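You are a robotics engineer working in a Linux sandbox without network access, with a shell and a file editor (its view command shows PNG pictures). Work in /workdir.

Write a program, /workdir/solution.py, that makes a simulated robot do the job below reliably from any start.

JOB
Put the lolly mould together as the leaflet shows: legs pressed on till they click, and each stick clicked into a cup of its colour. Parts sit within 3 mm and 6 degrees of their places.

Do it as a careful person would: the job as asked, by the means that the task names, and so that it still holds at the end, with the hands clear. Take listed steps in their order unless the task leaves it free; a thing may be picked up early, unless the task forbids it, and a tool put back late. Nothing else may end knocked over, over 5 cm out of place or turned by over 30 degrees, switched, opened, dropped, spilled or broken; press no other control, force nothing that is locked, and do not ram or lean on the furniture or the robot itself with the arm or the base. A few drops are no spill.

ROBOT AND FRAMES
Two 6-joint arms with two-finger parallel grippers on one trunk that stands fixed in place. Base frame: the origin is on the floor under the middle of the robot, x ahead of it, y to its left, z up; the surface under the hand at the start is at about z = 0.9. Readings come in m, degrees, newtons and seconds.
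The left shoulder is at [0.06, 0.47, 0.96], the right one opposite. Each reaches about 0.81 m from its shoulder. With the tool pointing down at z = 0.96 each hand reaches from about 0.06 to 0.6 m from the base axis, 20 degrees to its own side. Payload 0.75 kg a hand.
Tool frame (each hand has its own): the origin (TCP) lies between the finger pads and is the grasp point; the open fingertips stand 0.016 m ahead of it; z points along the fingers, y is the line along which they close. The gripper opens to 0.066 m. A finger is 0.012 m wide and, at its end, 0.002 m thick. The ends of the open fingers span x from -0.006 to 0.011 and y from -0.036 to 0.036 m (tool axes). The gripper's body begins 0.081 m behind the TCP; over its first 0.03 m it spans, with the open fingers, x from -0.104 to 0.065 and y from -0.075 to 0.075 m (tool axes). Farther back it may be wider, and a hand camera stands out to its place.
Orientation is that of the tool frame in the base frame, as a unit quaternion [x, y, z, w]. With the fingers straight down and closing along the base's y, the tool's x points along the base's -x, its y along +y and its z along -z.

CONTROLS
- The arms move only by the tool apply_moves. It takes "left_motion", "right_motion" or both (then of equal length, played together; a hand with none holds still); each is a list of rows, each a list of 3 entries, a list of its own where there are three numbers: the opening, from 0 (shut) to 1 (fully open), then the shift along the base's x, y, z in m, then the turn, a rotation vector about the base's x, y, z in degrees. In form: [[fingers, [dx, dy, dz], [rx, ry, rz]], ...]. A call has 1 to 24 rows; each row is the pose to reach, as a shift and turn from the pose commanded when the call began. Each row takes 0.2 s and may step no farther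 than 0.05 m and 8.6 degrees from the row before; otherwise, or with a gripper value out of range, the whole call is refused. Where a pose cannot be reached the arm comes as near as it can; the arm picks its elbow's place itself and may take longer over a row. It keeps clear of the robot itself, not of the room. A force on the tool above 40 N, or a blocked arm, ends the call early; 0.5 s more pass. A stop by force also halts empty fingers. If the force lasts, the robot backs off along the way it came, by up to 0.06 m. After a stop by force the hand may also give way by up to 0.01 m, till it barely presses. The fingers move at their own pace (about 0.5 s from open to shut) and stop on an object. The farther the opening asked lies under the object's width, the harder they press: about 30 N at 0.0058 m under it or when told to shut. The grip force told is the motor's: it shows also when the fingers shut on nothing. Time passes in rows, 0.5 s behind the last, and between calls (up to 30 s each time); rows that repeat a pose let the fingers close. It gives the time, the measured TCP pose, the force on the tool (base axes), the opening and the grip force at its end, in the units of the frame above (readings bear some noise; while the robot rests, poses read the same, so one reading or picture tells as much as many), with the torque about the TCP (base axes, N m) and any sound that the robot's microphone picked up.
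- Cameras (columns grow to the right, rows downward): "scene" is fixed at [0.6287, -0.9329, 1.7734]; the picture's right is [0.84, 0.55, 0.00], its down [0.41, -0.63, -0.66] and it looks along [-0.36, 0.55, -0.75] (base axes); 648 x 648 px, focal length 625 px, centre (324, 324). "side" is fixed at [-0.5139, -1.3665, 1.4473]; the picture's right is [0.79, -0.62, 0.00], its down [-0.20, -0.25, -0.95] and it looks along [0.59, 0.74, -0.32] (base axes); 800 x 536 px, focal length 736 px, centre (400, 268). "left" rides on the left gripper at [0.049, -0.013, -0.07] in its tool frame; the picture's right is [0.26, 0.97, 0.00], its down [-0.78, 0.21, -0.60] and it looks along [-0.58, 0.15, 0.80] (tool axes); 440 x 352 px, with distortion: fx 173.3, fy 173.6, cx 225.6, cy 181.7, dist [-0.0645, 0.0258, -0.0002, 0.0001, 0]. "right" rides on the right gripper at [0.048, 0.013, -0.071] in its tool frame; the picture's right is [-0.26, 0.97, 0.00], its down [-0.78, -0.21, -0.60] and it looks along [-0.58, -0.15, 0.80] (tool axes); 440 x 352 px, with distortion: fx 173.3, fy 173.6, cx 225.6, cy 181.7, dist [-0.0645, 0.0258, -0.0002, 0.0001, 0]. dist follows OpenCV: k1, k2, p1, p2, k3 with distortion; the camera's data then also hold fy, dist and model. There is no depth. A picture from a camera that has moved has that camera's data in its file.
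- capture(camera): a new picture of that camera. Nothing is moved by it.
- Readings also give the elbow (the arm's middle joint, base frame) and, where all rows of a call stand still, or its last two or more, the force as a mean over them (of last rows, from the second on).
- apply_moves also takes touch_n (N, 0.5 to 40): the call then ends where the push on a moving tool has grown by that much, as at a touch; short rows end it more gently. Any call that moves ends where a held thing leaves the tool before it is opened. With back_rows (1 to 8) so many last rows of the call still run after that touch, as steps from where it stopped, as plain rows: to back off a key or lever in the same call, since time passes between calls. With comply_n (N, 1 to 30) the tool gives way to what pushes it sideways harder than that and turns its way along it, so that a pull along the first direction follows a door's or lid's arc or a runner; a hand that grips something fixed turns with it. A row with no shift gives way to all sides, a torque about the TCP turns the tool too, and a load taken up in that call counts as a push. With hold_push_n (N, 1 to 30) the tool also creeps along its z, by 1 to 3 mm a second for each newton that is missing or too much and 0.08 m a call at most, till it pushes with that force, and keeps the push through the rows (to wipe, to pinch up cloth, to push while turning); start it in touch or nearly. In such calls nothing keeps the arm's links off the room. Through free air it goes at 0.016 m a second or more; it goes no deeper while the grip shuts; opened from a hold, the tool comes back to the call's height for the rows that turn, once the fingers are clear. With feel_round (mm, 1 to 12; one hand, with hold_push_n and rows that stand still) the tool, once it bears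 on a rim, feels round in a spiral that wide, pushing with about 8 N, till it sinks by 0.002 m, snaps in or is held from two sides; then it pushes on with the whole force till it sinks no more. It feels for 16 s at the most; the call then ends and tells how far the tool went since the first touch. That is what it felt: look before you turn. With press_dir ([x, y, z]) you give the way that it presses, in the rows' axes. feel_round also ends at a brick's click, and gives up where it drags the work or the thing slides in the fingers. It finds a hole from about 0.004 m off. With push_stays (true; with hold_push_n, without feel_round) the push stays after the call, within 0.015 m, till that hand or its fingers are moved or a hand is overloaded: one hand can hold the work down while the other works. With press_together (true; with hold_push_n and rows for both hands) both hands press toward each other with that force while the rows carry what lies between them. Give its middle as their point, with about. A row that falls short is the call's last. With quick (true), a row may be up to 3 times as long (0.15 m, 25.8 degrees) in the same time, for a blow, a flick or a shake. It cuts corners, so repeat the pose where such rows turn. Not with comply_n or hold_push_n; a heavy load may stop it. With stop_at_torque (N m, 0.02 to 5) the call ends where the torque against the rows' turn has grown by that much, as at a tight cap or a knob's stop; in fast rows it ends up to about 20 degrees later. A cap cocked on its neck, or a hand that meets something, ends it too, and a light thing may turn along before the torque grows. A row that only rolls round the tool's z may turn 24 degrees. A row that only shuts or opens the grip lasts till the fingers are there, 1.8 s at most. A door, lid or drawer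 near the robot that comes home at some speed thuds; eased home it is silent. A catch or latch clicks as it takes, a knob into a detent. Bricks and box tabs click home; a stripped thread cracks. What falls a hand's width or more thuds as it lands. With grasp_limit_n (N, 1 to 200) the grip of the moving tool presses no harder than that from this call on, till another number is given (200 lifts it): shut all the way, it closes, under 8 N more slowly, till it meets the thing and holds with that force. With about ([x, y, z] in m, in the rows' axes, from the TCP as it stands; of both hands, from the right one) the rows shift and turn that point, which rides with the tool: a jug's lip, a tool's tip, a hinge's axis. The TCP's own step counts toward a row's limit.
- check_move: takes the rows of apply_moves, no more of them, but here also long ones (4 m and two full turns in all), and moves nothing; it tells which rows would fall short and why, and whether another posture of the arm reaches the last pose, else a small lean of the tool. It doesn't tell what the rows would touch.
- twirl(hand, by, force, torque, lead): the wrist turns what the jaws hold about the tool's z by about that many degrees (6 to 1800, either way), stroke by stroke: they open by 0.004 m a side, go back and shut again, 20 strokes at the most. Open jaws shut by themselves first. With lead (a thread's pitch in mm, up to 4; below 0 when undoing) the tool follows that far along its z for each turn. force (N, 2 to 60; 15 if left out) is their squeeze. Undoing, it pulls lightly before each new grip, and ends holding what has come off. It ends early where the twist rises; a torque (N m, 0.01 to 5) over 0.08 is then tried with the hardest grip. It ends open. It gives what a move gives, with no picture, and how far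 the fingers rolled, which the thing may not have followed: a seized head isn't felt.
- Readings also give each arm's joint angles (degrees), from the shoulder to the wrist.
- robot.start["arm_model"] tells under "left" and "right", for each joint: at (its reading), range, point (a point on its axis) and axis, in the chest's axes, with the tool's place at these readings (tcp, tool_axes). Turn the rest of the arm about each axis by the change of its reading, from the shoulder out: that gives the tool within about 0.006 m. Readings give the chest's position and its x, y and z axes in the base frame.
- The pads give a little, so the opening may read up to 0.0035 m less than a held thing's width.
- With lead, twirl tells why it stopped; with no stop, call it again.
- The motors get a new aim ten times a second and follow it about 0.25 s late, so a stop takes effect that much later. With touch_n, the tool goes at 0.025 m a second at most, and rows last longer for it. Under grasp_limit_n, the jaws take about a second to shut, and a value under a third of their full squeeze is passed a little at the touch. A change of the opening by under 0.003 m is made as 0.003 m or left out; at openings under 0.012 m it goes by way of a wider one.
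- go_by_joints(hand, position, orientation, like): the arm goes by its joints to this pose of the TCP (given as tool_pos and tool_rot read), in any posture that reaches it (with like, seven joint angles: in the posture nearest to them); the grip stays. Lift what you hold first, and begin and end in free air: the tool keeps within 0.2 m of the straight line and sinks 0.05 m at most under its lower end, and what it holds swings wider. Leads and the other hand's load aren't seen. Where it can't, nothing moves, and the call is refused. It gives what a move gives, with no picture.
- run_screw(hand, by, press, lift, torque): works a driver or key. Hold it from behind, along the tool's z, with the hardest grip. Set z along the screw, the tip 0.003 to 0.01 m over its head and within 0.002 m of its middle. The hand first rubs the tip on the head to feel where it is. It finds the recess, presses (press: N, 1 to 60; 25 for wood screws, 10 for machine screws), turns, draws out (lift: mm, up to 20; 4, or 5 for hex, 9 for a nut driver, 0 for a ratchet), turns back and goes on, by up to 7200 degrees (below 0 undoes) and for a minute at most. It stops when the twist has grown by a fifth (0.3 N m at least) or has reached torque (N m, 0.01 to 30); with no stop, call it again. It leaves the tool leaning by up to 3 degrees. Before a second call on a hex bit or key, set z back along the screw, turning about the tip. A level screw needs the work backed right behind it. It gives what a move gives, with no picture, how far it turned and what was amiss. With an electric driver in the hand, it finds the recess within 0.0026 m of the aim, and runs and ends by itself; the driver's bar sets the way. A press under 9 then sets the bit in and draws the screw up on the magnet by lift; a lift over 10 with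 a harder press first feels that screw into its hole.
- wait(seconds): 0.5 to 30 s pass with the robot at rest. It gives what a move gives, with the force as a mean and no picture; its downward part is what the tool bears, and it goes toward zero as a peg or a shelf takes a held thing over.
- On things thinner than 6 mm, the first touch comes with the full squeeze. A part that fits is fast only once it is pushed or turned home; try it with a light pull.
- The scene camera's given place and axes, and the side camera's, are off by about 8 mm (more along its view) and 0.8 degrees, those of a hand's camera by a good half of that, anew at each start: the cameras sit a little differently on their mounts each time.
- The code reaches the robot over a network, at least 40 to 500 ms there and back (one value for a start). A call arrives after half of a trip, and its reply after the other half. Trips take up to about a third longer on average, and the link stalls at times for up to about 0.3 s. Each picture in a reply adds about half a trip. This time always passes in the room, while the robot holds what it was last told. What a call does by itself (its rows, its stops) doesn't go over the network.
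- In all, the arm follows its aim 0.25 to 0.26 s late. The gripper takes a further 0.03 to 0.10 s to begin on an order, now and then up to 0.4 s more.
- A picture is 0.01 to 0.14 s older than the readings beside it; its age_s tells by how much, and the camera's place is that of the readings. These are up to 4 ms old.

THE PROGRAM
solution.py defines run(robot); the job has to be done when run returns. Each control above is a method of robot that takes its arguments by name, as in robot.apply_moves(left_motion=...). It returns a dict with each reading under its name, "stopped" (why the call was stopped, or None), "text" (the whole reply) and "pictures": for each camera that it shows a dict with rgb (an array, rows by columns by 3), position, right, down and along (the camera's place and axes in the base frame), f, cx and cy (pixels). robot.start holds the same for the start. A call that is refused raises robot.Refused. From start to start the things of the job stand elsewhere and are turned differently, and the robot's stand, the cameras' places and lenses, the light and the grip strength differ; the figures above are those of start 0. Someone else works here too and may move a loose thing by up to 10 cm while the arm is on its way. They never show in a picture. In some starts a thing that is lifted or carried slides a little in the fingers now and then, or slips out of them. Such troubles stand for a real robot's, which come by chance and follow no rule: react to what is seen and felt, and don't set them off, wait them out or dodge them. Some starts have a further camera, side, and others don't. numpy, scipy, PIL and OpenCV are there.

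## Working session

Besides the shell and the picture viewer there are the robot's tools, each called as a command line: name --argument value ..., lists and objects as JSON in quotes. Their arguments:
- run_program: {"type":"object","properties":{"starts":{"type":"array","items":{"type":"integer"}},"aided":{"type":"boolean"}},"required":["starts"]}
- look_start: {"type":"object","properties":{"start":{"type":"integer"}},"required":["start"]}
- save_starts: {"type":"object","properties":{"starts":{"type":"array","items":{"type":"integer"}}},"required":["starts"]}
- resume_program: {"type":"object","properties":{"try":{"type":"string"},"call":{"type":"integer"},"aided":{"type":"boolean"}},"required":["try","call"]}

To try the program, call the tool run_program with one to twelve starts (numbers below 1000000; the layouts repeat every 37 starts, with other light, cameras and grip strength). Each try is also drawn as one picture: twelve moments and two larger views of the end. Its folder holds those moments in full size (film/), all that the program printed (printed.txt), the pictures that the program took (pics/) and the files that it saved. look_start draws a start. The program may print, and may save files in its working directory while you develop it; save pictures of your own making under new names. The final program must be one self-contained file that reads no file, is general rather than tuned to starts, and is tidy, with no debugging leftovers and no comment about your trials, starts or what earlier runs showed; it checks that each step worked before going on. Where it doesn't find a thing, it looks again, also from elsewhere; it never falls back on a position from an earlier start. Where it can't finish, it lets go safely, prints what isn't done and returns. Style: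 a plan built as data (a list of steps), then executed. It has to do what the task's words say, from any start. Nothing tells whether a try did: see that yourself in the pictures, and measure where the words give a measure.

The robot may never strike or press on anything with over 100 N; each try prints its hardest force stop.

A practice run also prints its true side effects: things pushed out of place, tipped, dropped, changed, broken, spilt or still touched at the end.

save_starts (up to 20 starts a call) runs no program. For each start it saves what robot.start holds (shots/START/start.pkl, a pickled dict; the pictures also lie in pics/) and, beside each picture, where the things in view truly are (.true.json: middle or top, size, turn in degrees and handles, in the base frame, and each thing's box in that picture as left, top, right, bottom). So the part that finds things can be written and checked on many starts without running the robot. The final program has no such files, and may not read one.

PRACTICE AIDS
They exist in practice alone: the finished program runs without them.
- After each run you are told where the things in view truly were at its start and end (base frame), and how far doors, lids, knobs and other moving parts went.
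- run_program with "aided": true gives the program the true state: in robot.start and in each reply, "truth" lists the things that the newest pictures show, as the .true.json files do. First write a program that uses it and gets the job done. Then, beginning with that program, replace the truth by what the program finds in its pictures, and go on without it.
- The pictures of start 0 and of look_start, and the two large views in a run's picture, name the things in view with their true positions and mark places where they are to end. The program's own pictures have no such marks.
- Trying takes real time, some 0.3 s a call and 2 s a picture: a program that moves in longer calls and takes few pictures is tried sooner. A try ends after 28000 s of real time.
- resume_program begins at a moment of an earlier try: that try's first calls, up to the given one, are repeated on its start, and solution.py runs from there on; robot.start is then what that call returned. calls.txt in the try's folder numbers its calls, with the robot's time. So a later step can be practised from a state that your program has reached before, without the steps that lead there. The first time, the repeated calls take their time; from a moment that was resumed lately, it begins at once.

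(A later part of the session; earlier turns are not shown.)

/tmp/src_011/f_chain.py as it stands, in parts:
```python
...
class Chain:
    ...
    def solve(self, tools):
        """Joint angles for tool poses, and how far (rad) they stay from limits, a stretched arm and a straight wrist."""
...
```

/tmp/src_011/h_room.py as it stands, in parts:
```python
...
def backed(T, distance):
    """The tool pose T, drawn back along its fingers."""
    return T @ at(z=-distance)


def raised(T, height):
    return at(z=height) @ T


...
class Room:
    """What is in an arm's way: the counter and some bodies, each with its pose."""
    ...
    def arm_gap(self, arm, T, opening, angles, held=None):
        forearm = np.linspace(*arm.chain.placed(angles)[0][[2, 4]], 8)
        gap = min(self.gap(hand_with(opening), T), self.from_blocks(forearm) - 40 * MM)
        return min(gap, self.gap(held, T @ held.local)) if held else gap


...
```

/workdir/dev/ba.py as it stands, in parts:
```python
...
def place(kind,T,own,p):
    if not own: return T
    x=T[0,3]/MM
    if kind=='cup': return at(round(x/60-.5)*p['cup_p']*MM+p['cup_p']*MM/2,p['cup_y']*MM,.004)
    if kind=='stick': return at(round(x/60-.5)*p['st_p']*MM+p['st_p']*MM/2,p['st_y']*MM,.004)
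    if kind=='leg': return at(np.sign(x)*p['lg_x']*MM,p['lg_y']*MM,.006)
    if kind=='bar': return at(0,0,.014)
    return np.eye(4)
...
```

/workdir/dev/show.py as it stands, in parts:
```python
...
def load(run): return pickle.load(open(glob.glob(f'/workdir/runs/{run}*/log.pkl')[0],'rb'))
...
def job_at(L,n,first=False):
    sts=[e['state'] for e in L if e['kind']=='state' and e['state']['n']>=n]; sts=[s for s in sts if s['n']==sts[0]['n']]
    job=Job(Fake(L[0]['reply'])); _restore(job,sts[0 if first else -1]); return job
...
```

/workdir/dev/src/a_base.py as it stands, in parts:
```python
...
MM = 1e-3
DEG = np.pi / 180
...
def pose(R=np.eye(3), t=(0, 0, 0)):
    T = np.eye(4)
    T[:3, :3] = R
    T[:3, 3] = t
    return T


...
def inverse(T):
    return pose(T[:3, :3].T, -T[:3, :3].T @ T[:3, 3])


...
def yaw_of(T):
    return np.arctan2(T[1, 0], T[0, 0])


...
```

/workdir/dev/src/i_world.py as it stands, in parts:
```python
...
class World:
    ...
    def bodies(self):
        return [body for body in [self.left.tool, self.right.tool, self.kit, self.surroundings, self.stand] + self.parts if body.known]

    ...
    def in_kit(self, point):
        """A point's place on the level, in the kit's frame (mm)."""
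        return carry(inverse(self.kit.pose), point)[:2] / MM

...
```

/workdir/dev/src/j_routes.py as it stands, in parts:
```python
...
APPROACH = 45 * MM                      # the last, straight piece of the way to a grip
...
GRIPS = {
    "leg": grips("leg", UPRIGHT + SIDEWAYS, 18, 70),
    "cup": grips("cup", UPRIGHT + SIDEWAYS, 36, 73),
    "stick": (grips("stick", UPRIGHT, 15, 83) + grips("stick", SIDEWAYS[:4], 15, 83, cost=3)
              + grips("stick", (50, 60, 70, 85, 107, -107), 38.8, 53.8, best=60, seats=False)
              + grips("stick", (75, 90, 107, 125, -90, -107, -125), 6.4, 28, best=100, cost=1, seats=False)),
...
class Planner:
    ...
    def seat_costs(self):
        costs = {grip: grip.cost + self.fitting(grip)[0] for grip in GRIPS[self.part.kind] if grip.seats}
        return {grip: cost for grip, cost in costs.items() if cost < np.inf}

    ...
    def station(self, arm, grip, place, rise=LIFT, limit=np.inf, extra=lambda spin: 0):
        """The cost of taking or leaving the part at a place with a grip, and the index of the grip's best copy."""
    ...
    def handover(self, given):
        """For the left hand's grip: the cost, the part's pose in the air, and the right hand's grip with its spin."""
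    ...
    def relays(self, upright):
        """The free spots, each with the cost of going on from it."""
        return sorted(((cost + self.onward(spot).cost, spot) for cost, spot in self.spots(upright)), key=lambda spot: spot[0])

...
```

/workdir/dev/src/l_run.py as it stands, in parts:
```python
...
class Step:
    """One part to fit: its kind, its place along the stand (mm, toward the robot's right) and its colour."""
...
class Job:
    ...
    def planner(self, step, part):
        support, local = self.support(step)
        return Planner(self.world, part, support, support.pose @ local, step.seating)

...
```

```bash
cd /workdir/dev; awk '/FETCH yellow stick at -66/{f=1} f' /workdir/runs/012_start64/trace.txt | cut -c1-230 | head -120
```

```text
 382   715 FETCH yellow stick at -66 mm real 1739
 382   715  take left yellow stick lean 70 w 39 [368.9 304.6 903.8]
 385   725    watch l kit 0.96/582/0.8 stick 0.94/122/1.9 err [-3.9  2.  -1.4] [3.  6.3 7.6] 
 386   727    glide l miss [ 0.2  2.  -0.9] [-0.3 -0.2 -0. ] F [-0.5 -1.8  2.1]
 387   729    grip l gap 36.5 F [0.  0.3 2.7]
 388   730    glide l miss [ 0.4 -0.6 -0. ] [-0.   0.3 -0.2] F [-0.4  0.2 -5.9]
 388   730  hand over
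 392   742    watch l kit 1.00/127/0.6 stand 0.90/82/1.8 stick 0.83/172/1.0 err [ 1.4 -0.9 -4.8] [-4.3  6.5  2.2]  held [ 0.4  0.  -1.1] [-0.8  0.3 -1.1]
 394   747    watch r kit 0.98/170/1.0 bar 1.00/23/1.3 stick 1.00/68/2.8 err [ 2.2  0.8 -8.9] [ 8.  -0.6  2. ] 
 395   749    glide r miss [ 0.  -1.   1.2] [ 0.2  0.1 -0.1] F [-4.5 -8.4 -3.2]
 396   750    grip r gap 13.6 F [-2.4 -5.6  0. ]
 397   752    grip l gap 52.6 F [-0.6 -0.3  2.1]
 398   753    glide l miss [-0.2  1.4  0.7] [ 0.2 -0.4 -0.1] F [ 5.1 -6.2 -0.9]
 399   757 SEAT yellow stick at -66 mm
 401   761    watch r bar 0.82/80/3.0 stand 0.35/23/2.1! kit 1.00/19/0.8 stick 0.87/84/0.6 cup 0.97/31/2.5 err [ 1.9 -2.8 -7. ] [-3.1 -2.7  3.7]  held [ 0.4 -0.7 -0.3] [1.4 0.2 1.8]
 401   761    off 3.1 up 64.2 tilt 1.3 [ 3.1  0.1 64.2]
 402   764    glide r miss [ 0.7  1.  -3. ] [-0.3 -0.3  0. ] F [2.1 2.2 1.9]
 403   764    watch r bar 0.74/121/1.5 stand 0.58/50/2.5! kit 1.00/20/0.3 stick 0.95/62/1.1 cup 0.88/33/3.9 err [ 1.8 -2.8 -7.3] [-2.6 -2.1  2.2]  held [ 0.3 -0.5 -0.2] [1.6 0.2 1.8]
 403   764    off 0.9 up 10.1 tilt 0.6 [ 0.7  0.6 10.1]
 404   767    glide r miss [0.1 0.6 2.4] [ 0.4 -0.2  0.2] F [4.8 7.5 2.6]
 404   767    off 1.3 up 2.4 tilt 0.5 [0.4 1.3 2.4]
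 405   768    press (23,) F [-0.3 -1.5 17.7] pos [ 377.  -140.  1053.8]
 406   769    press (27,) F [-0.3  1.2 21.9] pos [ 377.3 -140.2 1051.9]
 407   771    press (32,) F [ 2.3  2.2 20.9] pos [ 376.4 -140.2 1043.4]
 408   772    press (0,) F [-3.6 -4.2 -2.5] pos [ 376.5 -140.3 1043.7]
 408   772   PUSHED stick False
 409   773    glide r miss [ 0.   0.4 -0.9] [ 0.1  0.2 -0. ] F [ 0.3  0.5 -4.5]
 410   773    watch r bar 0.72/119/0.9 stand 0.51/49/1.1! kit 1.00/22/0.2 stick 0.90/60/2.5 cup 0.92/39/0.7 err [ 1.9 -3.  -7.3] [-2.3 -2.1  1. ]  held [-1.3  0.5  0.8] [-5.3  0.  -7.1]
 410   773    off 3.8 up 23.5 tilt 2.2 [ 0.7  3.8 23.5]
 411   776    glide r miss [0.1 0.5 0.9] [-0.  -0.3 -0.1] F [1.1 0.4 3.4]
 411   776    off 0.7 up 13.9 tilt 0.3 [ 0.6  0.4 13.9]
 412   777    glide r miss [0.3 0.  3.3] [-0.  -0.2  0.1] F [0.5 2.5 6.3]
 412   777    off 0.5 up 3.3 tilt 0.2 [ 0.5 -0.   3.3]
 412   777   PUSHED stick False
 413   779    glide r miss [ 1.5 -0.9  0.2] [-0.4  0.2 -0. ] F [-0.1 -0.5 -3.6]
 414   779    watch r bar 0.77/130/1.5 stand 0.50/64/1.3! kit 0.88/17/1.0 stick 0.89/57/0.8 cup 0.82/34/0.7 err [ 1.8 -3.1 -7.3] [-2.4 -1.6 -0. ]  held [-1.2  0.4  0.7] [-4.9 -0.1 -7.7]
 414   779 !! FAILED the yellow stick has slid in the fingers
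 414   779    off 2.3 up 13.5 tilt 0.5 [-1.6 -1.7 13.5]
 415   782    glide r miss [-0.2 -0.5  1.7] [ 0.1  0.  -0.2] F [-2.6 -3.4 -1.4]
 416   784    grip r gap 13.6 F [-2.  -3.5 -2. ]
 416   784 FETCH yellow stick at -66 mm real 1881
 416   784 SEAT yellow stick at -66 mm
 418   786    watch r bar 0.65/83/0.7! stand 0.96/54/1.7 stick 0.93/82/0.3 cup 0.93/30/1.7 err [ 1.3 -3.4 -6. ] [-3.3 -1.4 -0.4]  held [-0.  -0.6  0. ] [-0.1 -0.  -0.1]
 418   786    off 2.5 up 66.5 tilt 0.8 [-2.1 -1.3 66.5]
 419   789    glide r miss [ 0.7 -0.9  2.4] [ 0.3 -0.4  0.5] F [5.4 9.3 2.5]
 420   789    watch r bar 0.81/104/4.0 stand 0.96/73/4.1 stick 0.89/54/1.0 cup 0.91/33/2.9 err [ 1.8 -2.3 -7.2] [-5.6  0.4  2.7]  held [-0.  -0.2  0. ] [-0.  -0.1 -0. ]
 420   789    off 2.6 up 13.3 tilt 1.5 [ 1.3 -2.3 13.3]
 421   791    glide r miss [ 0.9 -0.3  1. ] [ 0.3 -0.3 -0.1] F [6.4 9.4 1.9]
 421   791    off 1.4 up 14.0 tilt 0.5 [ 1.4  0.2 14. ]
 422   792    glide r miss [-0.1 -0.4 -0.4] [-0.2 -0.3 -0.2] F [-4.6 -9.2 -3.8]
 422   792    off 0.7 up 12.6 tilt 0.3 [ 0.2 -0.7 12.6]
 423   793    glide r miss [0.8 1.1 2. ] [-0.2 -0.4 -0.1] F [2.2 3.8 7.7]
 423   793    off 1.6 up 2.0 tilt 0.4 [1.3 0.9 2. ]
 424   795    press (23,) F [ 0.4  0.6 19.6] pos [ 375.4 -138.2 1040.8]
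 425   796    press (27,) F [ 2.9  4.1 21.2] pos [ 374.  -138.  1036.1]
 426   797    press (32,) F [ 2.5  1.2 24.1] pos [ 373.9 -137.7 1032.1]
 427   799    press (0,) F [ 1.6  1.5 -0.1] pos [ 373.6 -138.4 1032.7]
 427   799   PUSHED stick False
 428   800    glide r miss [-1.6 -0.6 -0.4] [0.2 0.2 0.1] F [ 0.1 -0.6 -4.5]
 429   800    watch r bar 0.84/106/3.1 stand 0.86/76/2.9 stick 0.81/52/2.0 cup 0.94/36/1.1 err [ 2.1 -2.  -7.4] [-6.2  1.   2.6]  held [ 0.9  4.6 -0.5] [-6.4 -0.5 -3.9]
 429   800    off 4.4 up 18.9 tilt 6.1 [-4.1 -1.5 18.9]
 430   802    glide r miss [-1.   2.5  1.6] [ 0.7 -0.6  0.2] F [7.1 9.  2.9]
 430   802    off 3.5 up 14.7 tilt 0.9 [-0.1  3.5 14.7]
 431   803    glide r miss [-1.7  0.8  0.9] [-0.1 -0.3  0. ] F [-3.5 -6.2 -1.8]
 431   803    off 1.5 up 13.9 tilt 0.3 [-1.3  0.6 13.9]
 432   805    glide r miss [-0.4  0.9  1.3] [-0.2 -0.3  0.1] F [0.  1.8 5.6]
 432   805    off 0.7 up 1.3 tilt 0.3 [-0.1  0.7  1.3]
 433   806    press (23,) F [ 0.9  0.9 20.2] pos [ 367.7 -136.5 1031. ]
 434   807    press (27,) F [ 1.5  2.6 25.4] pos [ 367.6 -136.5 1030.9]
 435   809    press (32,) F [ 2.7  4.1 31.9] pos [ 367.6 -136.5 1030.7]
 436   810    press (0,) F [-1.3 -0.4  2. ] pos [ 368.  -136.6 1031.5]
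 436   810   PUSHED stick False
 437   811    glide r miss [ 0.5 -1.2 -0.9] [-0.4 -0.1  0. ] F [ 1.3  0.6 -4.7]
 438   811    watch r bar 0.77/110/3.0 stand 0.91/87/0.9 stick 0.83/50/0.5 cup 0.79/33/1.5 err [ 1.6 -2.6 -7.7] [-5.5  2.4  3. ]  held [ 1.   6.  -0.6] [-6.5 -0.5 -3.7]
 438   811    off 2.2 up 9.9 tilt 1.2 [-0.2 -2.2  9.9]
 439   813    glide r miss [ 0.8 -0.6  1.5] [ 0.6 -0.  -0.1] F [4.3 5.9 0.4]
 439   813    off 0.9 up 14.5 tilt 0.6 [ 0.9  0.2 14.5]
 440   815    glide r miss [-0.2  0.9  0.7] [ 0.3 -0.3  0.1] F [0.7 0.7 3.5]
 440   815    off 1.2 up 0.7 tilt 0.4 [0.1 1.2 0.7]
 441   816    press (23,) F [-1.6 -3.9 17.6] pos [ 365.6 -135.1 1031.3]
 442   818    press (27,) F [ 1.   0.6 22. ] pos [ 364.7 -135.  1030.8]
 443   819    press (32,) F [ 1.2  0.6 25.9] pos [ 364.1 -135.4 1030.7]
 444   820    press (0,) F [-3.  -6.5 -2.6] pos [ 363.9 -135.8 1031.7]
 444   820   PUSHED stick False
 445   822    glide r miss [-0.8  0.7  2.2] [-0.2 -0.2 -0.1] F [-1.7 -1.6 -3.6]
 446   822    watch r bar 0.80/108/2.6 stand 0.88/84/0.9 stick 0.76/49/0.8 cup 0.89/36/1.3 err [ 1.5 -2.8 -7.7] [-5.1  2.6  3.3]  held [ 1.   5.8 -0.5] [-6.9 -0.6 -3.2]
 446   822    off 1.4 up 13.6 tilt 0.5 [ 1.2 -0.7 13.6]
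 447   824    glide r miss [1.1 1.7 1.6] [ 0.3 -0.2  0.1] F [5.9 9.2 1.5]
 447   824    off 2.5 up 14.6 tilt 0.4 [ 1.3  2.1 14.6]
 448   825    glide r miss [-0.6 -0.8 -0.2] [-0.1 -0.1  0. ] F [5.3 9.1 1.5]
 448   825    off 1.0 up 12.8 tilt 0.1 [-0.4 -0.9 12.8]
 449   826    glide r miss [-0.1 -0.7  0.1] [-0.1 -0.3 -0.3] F [1.1 1.9 6.4]
 449   826    off 0.9 up 0.1 tilt 0.3 [ 0.3 -0.9  0.1]
 450   828    press (23,) F [ 3.7  3.4 21.4] pos [ 367.7 -137.6 1030.9]
 451   829    press (27,) F [ 1.3  2.8 26.4] pos [ 367.5 -137.7 1030.6]
 452   830    press (32,) F [ 1.1  2.8 30.7] pos [ 367.4 -137.8 1030.4]
 453   832    press (0,) F [1.8 3.7 1. ] pos [ 367.2 -138.2 1031.5]
 453   832   PUSHED stick False
 454   833    glide r miss [-1.1 -1.1 -1.1] [-0.3  0.  -0.2] F [-3.6 -8.8 -4.8]
 455   833    watch r bar 0.76/111/2.3 stand 0.84/88/1.0 stick 0.81/50/0.4 cup 0.78/33/4.0 err [ 1.3 -3.5 -7.6] [-4.5  2.6  4. ]  held [ 0.9  6.6 -0.5] [-7.1 -0.6 -3.1]
 455   833    off 3.7 up 10.2 tilt 0.5 [-3.7 -0.1 10.2]
 456   835    glide r miss [-0.1  1.2  0.6] [0.1 0.2 0.3] F [-0.8 -0.2 -3.6]
 456   835    off 1.4 up 13.6 tilt 0.2 [-0.4  1.3 13.6]
 457   836    glide r miss [-0.1 -1.4  2.7] [-0.  -0.3 -0.3] F [4.9 6.4 1. ]
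 457   836    off 1.5 up 15.7 tilt 0.3 [ 0.2 -1.4 15.7]
 458   838    glide r miss [ 0.6 -0.1 -0.7] [ 0.1 -0.1 -0.1] F [-0.3  1.8  4.9]
 458   838    off 0.8 up -0.7 tilt 0.2 [ 0.8  0.  -0.7]
 459   839    press (23,) F [-2.  -0.9 20.3] pos [ 369.6 -135.8 1031.1]
 460   840    press (27,) F [ 1.2  0.6 23.5] pos [ 369.3 -136.  1031. ]
 461   842    press (32,) F [-0.1  1.4 30.2] pos [ 369.2 -136.  1030.8]
 462   843    press (0,) F [-1.6 -1.8  0.3] pos [ 369.2 -136.3 1031.6]
 462   843   PUSHED stick False
 463   844    glide r miss [-0.1 -0.3 -0.5] [ 0.1 -0.1 -0. ] F [-0.7 -0.5 -5.2]
 464   844    watch r bar 0.77/108/3.2 stand 0.84/88/1.0 stick 0.72/50/0.3 cup 0.83/36/1.3 err [ 1.4 -3.3 -7.8] [-5.   3.1  4.1]  held [ 0.8  6.2 -0.4] [-6.9 -0.7 -3.3]
 464   844    off 3.5 up 11.5 tilt 0.4 [ 2.8 -2.  11.5]
 465   847    glide r miss [1.3 0.7 0.5] [ 0.1 -0.4  0.1] F [5.  8.3 1.2]
 465   847    off 2.0 up 13.6 tilt 0.4 [ 1.9  0.8 13.6]
 466   848    glide r miss [-0.1  0.5 -0.1] [0.2 0.2 0.1] F [2.9 8.3 0.3]
 466   848    off 0.8 up 12.9 tilt 0.2 [-0.3  0.8 12.9]
 467   849    glide r miss [-0.5  1.   0.9] [0.  0.  0.2] F [0.7 1.9 2.5]
```

```bash
cd /workdir/dev; grep -n "take\|FETCH\|FAILED\|set down" /workdir/runs/012_start69/trace.txt | cut -c1-150 | sed -n 1,50p
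```

```text
20:  11    32 FETCH leg at 146 mm real 62
21:  11    32  take right leg lean 50 w 18 [459.5  74.3 906. ]
41:  29    69 FETCH leg at -146 mm real 149
42:  29    69  take left leg lean 32 w 18 [457.8 460.7 906.1]
47:  34    79  set down [435.4  30.1 899.7]
53:  40    97  take right leg lean 42 w 18 [436.5  31.2 899.7]
78:  58   130 FETCH bar at 0 mm real 272
79:  58   130  take left bar lean 24 w 35 [458.9 271.  914.1]
108:  88   192 FETCH teal cup at 110 mm real 425
109:  88   192  take left teal cup lean 32 w 36 [579.3 180.8 903.5]
114:  93   205  set down [433.4  31.1 899.6]
122: 100   223  take right teal cup lean 32 w 36 [434.3  28.9 899.6]
143: 117   257 FETCH yellow cup at 66 mm real 559
144: 117   257  take left yellow cup lean 50 w 36 [579.7 121.1 903.7]
149: 122   270  set down [433.  -88.8 899.5]
155: 128   286  take right yellow cup lean 22 w 36 [432.4 -90.1 899.5]
173: 142   316 FETCH pink cup at 22 mm real 673
174: 142   316  take left pink cup lean 32 w 36 [579.7 241.9 903.7]
179: 147   327  set down [433.6  31.9 899.5]
186: 154   344  take right pink cup lean 32 w 36 [436.3  31.  899.5]
206: 169   375 FETCH teal cup at -22 mm real 800
207: 169   375  take left teal cup lean 32 w 36 [579.5 421.9 903.9]
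212: 174   386  set down [433.9  32.  899.4]
219: 181   405  take right teal cup lean 32 w 36 [435.5  29.  899.4]
241: 199   439 FETCH yellow cup at -66 mm real 946
242: 199   439  take left yellow cup lean 32 w 36 [579.4 362.6 903.9]
247: 204   450  set down [463.9  32.2 899.3]
257: 213   471  take right yellow cup lean 42 w 36 [465.   32.9 899.3]
277: 228   500 FETCH pink cup at -110 mm real 1089
278: 228   500 !! FAILED no cup could be taken
282: 230   506 FETCH pink cup at -110 mm real 1098
283: 230   506 !! FAILED no cup could be taken
287: 232   509 FETCH pink cup at -110 mm real 1110
288: 232   509 !! FAILED no cup could be taken
292: 234   512 FETCH pink cup at -110 mm real 1116
293: 234   512 !! FAILED no cup could be taken
297: 235   512 FETCH pink cup at -110 mm real 1121
298: 235   512 !! FAILED no cup could be taken
302: 236   512 FETCH pink cup at -110 mm real 1124
303: 236   512 !! FAILED no cup could be taken
307: 237   512 FETCH pink cup at -110 mm real 1130
308: 237   512 !! FAILED no cup could be taken
312: 238   512 FETCH pink cup at -110 mm real 1135
313: 238   512 !! FAILED no cup could be taken
317: 239   512 FETCH teal stick at 110 mm real 1140
318: 239   512  take left teal stick lean 60 w 39 [519.4 243.1 903.6]
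348: 266   591 FETCH yellow stick at 66 mm real 1283
349: 266   591  take left yellow stick lean 90 w 6 [455.2   3.9 935.7]
377: 291   652 FETCH pink stick at 22 mm real 1413
378: 291   652  take left pink stick lean 70 w 39 [519.6 183.  903.5]
```

```bash
cd /workdir/dev; awk '/FETCH yellow stick at -66/{f=1} f' /workdir/runs/012_start64/trace.txt | cut -c1-200 | sed -n 121,220p | grep -v "glide\|off " ; grep -h "press (2[37]\|press (32\|REPLY" /workdir/runs/012_start64/trace.txt | head -40 | cut -c1-120
```

```text
 468   851    press (23,) F [ 0.7 -0.6 17.2] pos [ 365.5 -136.8 1031.1]
 469   852    press (27,) F [ 2.6  3.7 26.8] pos [ 365.3 -136.9 1031. ]
 470   853    press (32,) F [ 3.2  3.5 29.4] pos [ 365.2 -137.  1030.9]
 471   855    press (0,) F [ 0.4  1.2 -0.7] pos [ 365.  -137.6 1031.4]
 471   855   PUSHED stick False
 473   856    watch r bar 0.76/115/3.5 stand 0.71/92/1.1 stick 0.81/50/0.3 cup 0.88/33/0.8 err [ 1.5 -3.2 -7.9] [-4.5  4.2  4. ]  held [ 0.7  6.8 -0.4] [-7.  -0.6 -3.1]
 476   861    press (23,) F [ 0.4  0.9 17.8] pos [ 363.5 -135.3 1030.8]
 477   862    press (27,) F [ 0.3  3.5 25.4] pos [ 363.5 -135.2 1030.6]
 478   864    press (32,) F [ 1.3  5.1 33.3] pos [ 363.5 -135.1 1030.4]
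 479   865    press (0,) F [-1.2 -3.7 -0.4] pos [ 363.6 -135.4 1031.2]
 479   865   PUSHED stick False
 481   866    watch r bar 0.75/108/1.7 stand 0.87/84/1.0 stick 0.79/49/0.4 cup 0.84/37/1.7 err [ 1.3 -3.  -7.9] [-4.6  4.   3.3]  held [ 0.7  6.5 -0.3] [-7.  -0.7 -3. ]
 483   871    press (23,) F [-1.1 -2.4 18.9] pos [ 368.7 -136.7 1030.9]
 484   872    press (27,) F [ 0.  -2.4 24.2] pos [ 368.7 -136.7 1030.7]
 485   873    press (32,) F [ 0.3 -0.8 28.8] pos [ 368.7 -136.7 1030.5]
 486   875    press (0,) F [2.3 3.9 2.6] pos [ 370.1 -137.1 1031.9]
 486   875   PUSHED stick False
 486   875 !! FAILED the yellow stick does not go in
 488   878    grip r gap 12.7 F [-4.2 -8.3 -4.4]
 488   878 FETCH yellow stick at -66 mm real 2191
 488   878 !! FAILED no stick could be taken
 489   895    grip r gap 12.7 F [-2.5 -3.1 -0.9]
 489   895 FETCH yellow stick at -66 mm real 2231
 489   895 !! FAILED no stick could be taken
 490   910    grip r gap 12.7 F [-1.  -1.6 -1.3]
 490   910 FETCH yellow stick at -66 mm real 2271
 490   910 !! FAILED no stick could be taken
 491   926    grip r gap 12.7 F [-1.1  0.3 -0.4]
 491   926 FETCH yellow stick at -66 mm real 2311
 491   926 !! FAILED no stick could be taken
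 492   942    grip r gap 12.7 F [ 0.5 -0.6 -0.4]
 492   942 FETCH yellow stick at -66 mm real 2352
 492   942 !! FAILED no stick could be taken
 493   958    grip r gap 12.7 F [ 0.  -0.1  0.6]
 493   958 FETCH yellow stick at -66 mm real 2393
 493   958 !! FAILED no stick could be taken
 494   974    grip r gap 12.7 F [-0.6  0.2 -0.2]
 495   980    REPLY stopped in row 24 (right hand): the force on the tool passed its limit at 42 N (the readings are from after the stop); the commanded pose is now the measured one ['stopped in row 2
 495   980 !! FAILED the right arm stopped: stopped in row 24 (right hand): the force on the tool passed its limit at 42 N (the readings are from after the stop); the commanded pose is now the measure
 496   981    grip r gap 28.6 F [-2.5 -2.5 -1.5]
 497   983  inspect right [ 394.3 -137.6  928.9]
 499   988    watch r bar 0.79/110/2.9 stand 1.00/40/1.6 kit 1.00/25/1.9 err [ 4.2  0.3 -5.1] [ 3.2 -3.1  4.2] 
 499   988    search ['yellow stick'] None 
 499   988    search ['yellow stick'] None 
 499   988    missing ['yellow stick'] [('y', array([480., 250.]))]
 499   988  inspect right [ 555.6 -265.9  928.6]
 501   993    watch r  err [ 3.7 -1.3 -6.5] [-0.  -4.5  2.8] 
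 501   993    search ['yellow stick'] None 
 501   993    search ['yellow stick'] None 
 501   993    missing ['yellow stick'] [('y', array([480., 250.])), ('y', array([474., 251.]))]
 501   993  inspect right [ 555.9 -205.9  928.7]
 503   998    watch r  err [ 3.8 -0.7 -6.4] [ 1.  -4.5  3.1] 
 503   998    search ['yellow stick'] None 
 503   998    search ['yellow stick'] None 
 503   998    missing ['yellow stick'] [('y', array([480., 250.])), ('y', array([474., 251.])), ('y', array([473., 252.]))]
 503   998  inspect right [394.7 -57.5 929.1]
 505  1003    watch r stand 0.86/116/1.1 kit 1.00/99/1.4 bar 0.68/98/4.3! err [ 2.6 -3.1 -5.7] [-2.1 -3.7  0.5] 
 505  1003    missing ['yellow stick'] [('y', array([480., 250.])), ('y', array([474., 251.])), ('y', array([473., 252.])), ('y', array([448., 166.]))]
 505  1003  inspect right [ 471.8 -233.4  928.7]
 507  1006    watch r bar 0.91/74/1.8 stand 0.91/70/1.9 err [ 3.6 -1.8 -5.2] [ 2.2 -6.4  0.1] 
 507  1006    search ['yellow stick'] None 
 507  1006    search ['yellow stick'] None 
 507  1006    missing ['yellow stick'] [('y', array([480., 250.])), ('y', array([474., 251.])), ('y', array([473., 252.])), ('y', array([448., 166.])), ('y', array([476., 250.]))]
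 507  1006  inspect right [ 472.2 -173.4  928.8]
 509  1010    watch r bar 0.80/109/0.7 kit 0.00/6/0.0! err [ 3.3 -2.4 -6.5] [ 0.4 -6.   0.3] 
 509  1010    missing ['yellow stick'] [('y', array([480., 250.])), ('y', array([474., 251.])), ('y', array([473., 252.])), ('y', array([448., 166.])), ('y', array([476., 250.])), ('y', array([481., 2
 509  1010  inspect right [ 394.2 -217.5  928.8]
 511  1012    watch r bar 0.80/169/0.8 stand 0.91/77/2.1 kit 1.00/19/0.9 err [ 3.5 -2.6 -5.1] [ 0.3 -6.   1.1] 
 511  1012    search ['yellow stick'] None 
 511  1012    search ['yellow stick'] None 
 511  1012    search ['yellow stick'] None 
 511  1012    search ['yellow stick'] None 
 511  1012    missing ['yellow stick'] [('y', array([480., 250.])), ('y', array([474., 251.])), ('y', array([473., 252.])), ('y', array([448., 166.])), ('y', array([476., 250.])), ('y', array([481., 2
 511  1012  inspect right [426.7 -89.4 929. ]
 513  1018    watch r bar 0.80/108/2.0 stand 0.90/60/1.6 kit 1.00/50/2.6 err [ 2.9 -2.9 -5.8] [-2.1 -3.7  1.7] 
 513  1018    search ['yellow stick'] None 
 513  1018    search ['yellow stick'] None 
 513  1018    missing ['yellow stick'] [('y', array([480., 250.])), ('y', array([474., 251.])), ('y', array([473., 252.])), ('y', array([448., 166.])), ('y', array([476., 250.])), ('y', array([481., 2
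 513  1018  inspect right [ 324.5 -137.2  929. ]
 515  1023    watch r stand 0.89/110/0.4 bar 0.59/85/2.9! kit 1.00/38/1.7 err [ 3.  -2.9 -5.7] [-3.3 -4.4  2.3] 
 515  1023    search ['yellow stick'] yellow stick (array([371.7, 188.7]), array([ 0.9,  0.3, -0.3]))
 515  1023    missing [] [('y', array([480., 250.])), ('y', array([474., 251.])), ('y', array([473., 252.])), ('y', array([448., 166.])), ('y', array([476., 250.])), ('y', array([481., 249.])), ('y', 
 515  1023 FETCH pink stick at -110 mm real 2534
 515  1023  take left pink stick lean 70 w 39 [369.3 364.8 903.9]
 518  1035    watch l kit 0.79/290/0.9 stand 0.59/69/0.8! bar 0.13/30/0.2! stick 0.88/117/0.8 err [-2.7 -3.3 -0.4] [-9.7 14.  -4.9] 
  37    61    press (23,) F [1.9 0.3 7.9] pos [ 381.7 -349.2  978. ]
  38    62    REPLY None ['heard: snap']
  38    62    press (27,) F [ 1.3 -1.4 19.5] pos [ 381.3 -349.   977. ]
  71   120    press (23,) F [ 2.1  3.4 13.7] pos [372.6 -66.6 992.6]
  72   122    REPLY None ['heard: snap']
  72   122    press (27,) F [ 2.6  5.4 22.7] pos [372.4 -67.1 991.5]
 291   510    REPLY None ['heard: snap']
 291   510    press (23,) F [ 1.7 -2.1 19.2] pos [ 387.5 -321.4 1035.2]
 337   618    REPLY None ['heard: snap']
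 337   618    press (23,) F [ 3.6  2.5 18.4] pos [ 385.8 -270.6 1045.9]
 352   648    REPLY None ['heard: snap']
 352   648    press (23,) F [ 1.5 -0.6 19.8] pos [ 381.1 -229.2 1040.7]
 379   710    REPLY None ['heard: snap']
 379   710    press (23,) F [ 1.   0.6 19.7] pos [ 379.5 -183.5 1046.7]
 405   768    press (23,) F [-0.3 -1.5 17.7] pos [ 377.  -140.  1053.8]
 406   769    press (27,) F [-0.3  1.2 21.9] pos [ 377.3 -140.2 1051.9]
 407   771    press (32,) F [ 2.3  2.2 20.9] pos [ 376.4 -140.2 1043.4]
 424   795    press (23,) F [ 0.4  0.6 19.6] pos [ 375.4 -138.2 1040.8]
 425   796    press (27,) F [ 2.9  4.1 21.2] pos [ 374.  -138.  1036.1]
 426   797    press (32,) F [ 2.5  1.2 24.1] pos [ 373.9 -137.7 1032.1]
 433   806    press (23,) F [ 0.9  0.9 20.2] pos [ 367.7 -136.5 1031. ]
 434   807    press (27,) F [ 1.5  2.6 25.4] pos [ 367.6 -136.5 1030.9]
 435   809    press (32,) F [ 2.7  4.1 31.9] pos [ 367.6 -136.5 1030.7]
 441   816    press (23,) F [-1.6 -3.9 17.6] pos [ 365.6 -135.1 1031.3]
 442   818    press (27,) F [ 1.   0.6 22. ] pos [ 364.7 -135.  1030.8]
 443   819    press (32,) F [ 1.2  0.6 25.9] pos [ 364.1 -135.4 1030.7]
 450   828    press (23,) F [ 3.7  3.4 21.4] pos [ 367.7 -137.6 1030.9]
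 451   829    press (27,) F [ 1.3  2.8 26.4] pos [ 367.5 -137.7 1030.6]
 452   830    press (32,) F [ 1.1  2.8 30.7] pos [ 367.4 -137.8 1030.4]
 459   839    press (23,) F [-2.  -0.9 20.3] pos [ 369.6 -135.8 1031.1]
 460   840    press (27,) F [ 1.2  0.6 23.5] pos [ 369.3 -136.  1031. ]
 461   842    press (32,) F [-0.1  1.4 30.2] pos [ 369.2 -136.  1030.8]
 468   851    press (23,) F [ 0.7 -0.6 17.2] pos [ 365.5 -136.8 1031.1]
 469   852    press (27,) F [ 2.6  3.7 26.8] pos [ 365.3 -136.9 1031. ]
 470   853    press (32,) F [ 3.2  3.5 29.4] pos [ 365.2 -137.  1030.9]
 476   861    press (23,) F [ 0.4  0.9 17.8] pos [ 363.5 -135.3 1030.8]
 477   862    press (27,) F [ 0.3  3.5 25.4] pos [ 363.5 -135.2 1030.6]
 478   864    press (32,) F [ 1.3  5.1 33.3] pos [ 363.5 -135.1 1030.4]
 483   871    press (23,) F [-1.1 -2.4 18.9] pos [ 368.7 -136.7 1030.9]
 484   872    press (27,) F [ 0.  -2.4 24.2] pos [ 368.7 -136.7 1030.7]
```

```bash
cd /workdir/dev; python3 show.py 012_start64 401 403 410 414 420 429 438 455 s=2 c=4; cat show.py | head -40
```

```text
"show.py RUN n1 n2 ... : overlays of the estimate after these capture calls"
from lib import *
import sys
_here=os.path.dirname(os.path.abspath(__file__))
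def load(run): return pickle.load(open(glob.glob(f'/workdir/runs/{run}*/log.pkl')[0],'rb'))
_h=open(_here+'/hook.py').read(); _NOW=[0,0]
exec(_h[_h.index('def _bodies'):_h.index('def _wrap')])
class Fake:
    class Refused(Exception): pass
    def __init__(s,d): s.start=d
def job_at(L,n,first=False):
    sts=[e['state'] for e in L if e['kind']=='state' and e['state']['n']>=n]; sts=[s for s in sts if s['n']==sts[0]['n']]
    job=Job(Fake(L[0]['reply'])); _restore(job,sts[0 if first else -1]); return job
def call(L,n): return next(e for e in L if e.get('n')==n)
def overlay(L,n,s=2,crop=None,bare=False):
    e=call(L,n); h=e['kw']['camera']; p=e['reply']['pictures'][h]; W=job_at(L,n,True).world; arm=W.arms[HANDS.index(h)]
    B=[] if bare else [b for b in W.bodies() if b.drawn and b.kind!='tool']
    im=draw(View(p),arm.camera,B,W.bodies(),s=s,rgb=p['rgb'])
    if crop: im=im[int(crop[1]*s):int(crop[3]*s),int(crop[0]*s):int(crop[2]*s)].copy()
    cv2.putText(im,str(n),(4,16),0,.55,(255,255,255),2); return im
if __name__=='__main__':
    kw=dict(a.split('=') for a in sys.argv[2:] if '=' in a); L=load(sys.argv[1])
    ims=[overlay(L,int(n),float(kw.get('s',1.6)),eval(kw.get('crop','None')),'bare' in kw) for n in sys.argv[2:] if '=' not in n]
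    cv2.imwrite('/workdir/v/a.png',tile(ims,int(kw.get('c',2))))
```

View /workdir/v/a.png

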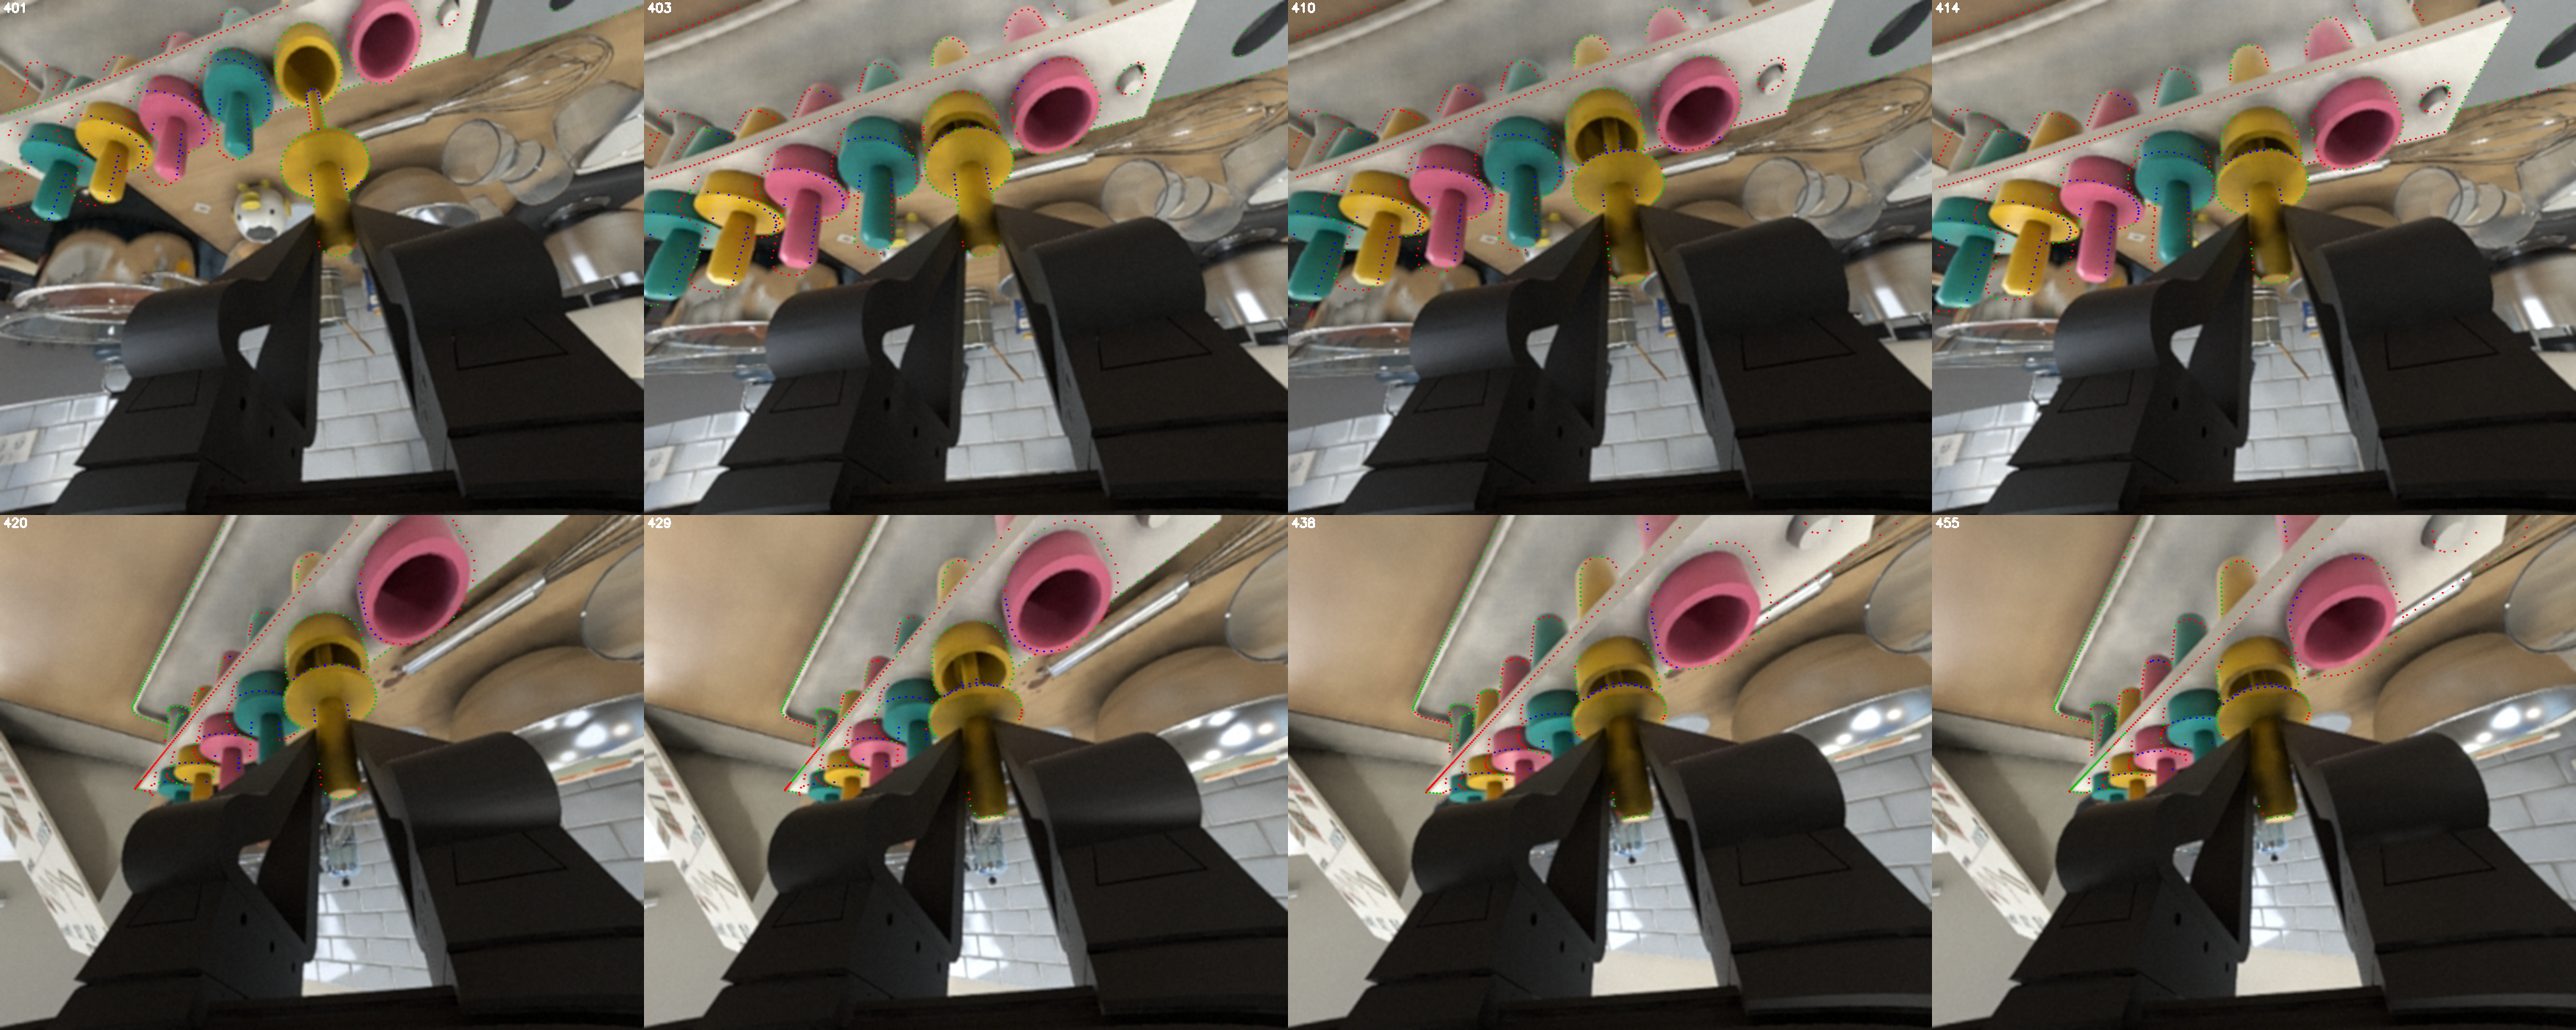

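```bash
cd /workdir/dev; cat > t_d68.py <<'E'
from show import *
L=load('012_start68'); job=job_at(L,60); W=job.world; arm=W.left
pl=job.planner(Step('bar'),W.bar); c,place,grip,spin=pl.handover(arm.hold)
print(c,(place[:3,3]/MM).round(),yaw_of(place)/DEG)
room=W.room(arm.tool,arm.held); goal=place@inverse(W.bar.local); start=arm.tool.pose
print('right tool',W.right.tool.pose[:3,3]/MM)
for nm,T in (('start',start),('goal',goal)):
    a,m=arm.chain.solve(T); print(nm,(T[:3,3]/MM).round(),(a/DEG).round(),m/DEG,'gap',room.arm_gap(arm,T,arm.gap,a,arm.held)/MM)
    for b in W.bodies():
        if b not in (arm.tool,arm.held):
            r=Room([(b,b.pose),(W.surroundings,W.surroundings.pose)]); g=r.arm_gap(arm,T,arm.gap,a,arm.held)/MM
            if g<40: print('   ',b,round(g))
E
python3 t_d68.py
cat > t_d69.py <<'E'
from show import *
L=load('012_start69'); job=job_at(L,228,True); W=job.world
part=[p for p in W.parts if p.kind=='cup' and p not in W.seated][0]; print(part,part.known,part.pose[:3,3]/MM)
pl=job.planner(Step('cup',-110,'pink'),part)
print('seat',{round(np.degrees(np.arctan2(-g.tool[2,0],-g.tool[2,2]))):round(float(c),1) for g,c in pl.seat_costs.items()})
for arm in W.arms: print(arm.hand,{round(np.degrees(np.arctan2(-g.tool[2,0],-g.tool[2,2]))):round(float(pl.station(arm,g,part.pose)[0]),1) for g in GRIPS['cup']})
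print([(round(float(c),1),W.in_kit(s[:3,3]).round()) for c,s in pl.relays(True)][:6])
seat=pl.seat
for g in GRIPS['cup']:
    tools=seat@g.tools; stages=np.array([raised(tools,4*MM),backed(tools,APPROACH),raised(tools,75*MM)]); a,m=W.right.chain.solve(stages)
    i=m.min(0).argmax(); print(round(np.degrees(np.arctan2(-g.tool[2,0],-g.tool[2,2]))),(m[:,i]/DEG).round(1),[round(pl.room.arm_gap(W.right,stages[k,i],g.span,a[k,i])/MM) for k in range(3)], (m.min(0)>2*DEG).sum())
E
python3 t_d69.py
```

```text
6.605529676447549 [ 320.    0. 1050.] -105.0
right tool [ 358.124 -181.306 1026.623]
start [296. 279. 957.] [ 39.  -6. 117.   0.  70.  36.] 56.402877248127616 gap 18.827083866406635
    kit 19
    pink stick 19
    yellow stick 19
    teal stick 20
    pink stick 20
    yellow stick 21
    teal stick 20
goal [ 360.  138. 1066.] [48. 18. 64.  0. 98. 33.] 28.087336804095962 gap 2.622920731543807
    tool 3
pink cup True [578.519 303.128 903.42 ]
seat {}
left {10: 3.0, 22: 0.0, 32: 0.0, 42: 1.1, 50: 4.2, 57: 6.2, -68: inf, -58: 7.4, 66: 10.5, 74: inf, 90: inf, -90: inf}
right {10: inf, 22: inf, 32: inf, 42: inf, 50: inf, 57: inf, -68: inf, -58: inf, 66: inf, 74: inf, 90: inf, -90: inf}
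[(inf, array([150., 121.])), (inf, array([ 90., 121.])), (inf, array([115.,   0.])), (inf, array([150.,   0.])), (inf, array([186.,  60.])), (inf, array([186.,  90.]))]
10 [-46.3 -50.1 -59.1] [6, 27, 53] 0
22 [-28.8 -29.  -41.2] [5, 22, 47] 0
32 [  3.9  10.  -26.7] [3, 19, 53] 0
42 [26.  33.1  8.1] [1, 16, 58] 2
50 [24.  24.1 23.6] [-2, 13, 57] 5
57 [28.  29.4 26.4] [-2, 12, 56] 6
-68 [34.4 37.3 32.8] [-18, -7, 1] 6
-58 [26.4 28.  30.2] [-2, 13, 59] 6
66 [34.7 37.4 29.1] [-17, -10, 31] 6
74 [34.9 38.6 36. ] [-18, -14, 22] 7
90 [35.  34.9 31.6] [-6, 3, 33] 8
-90 [34.2 39.2 32.1] [-18, -16, 31] 8
```

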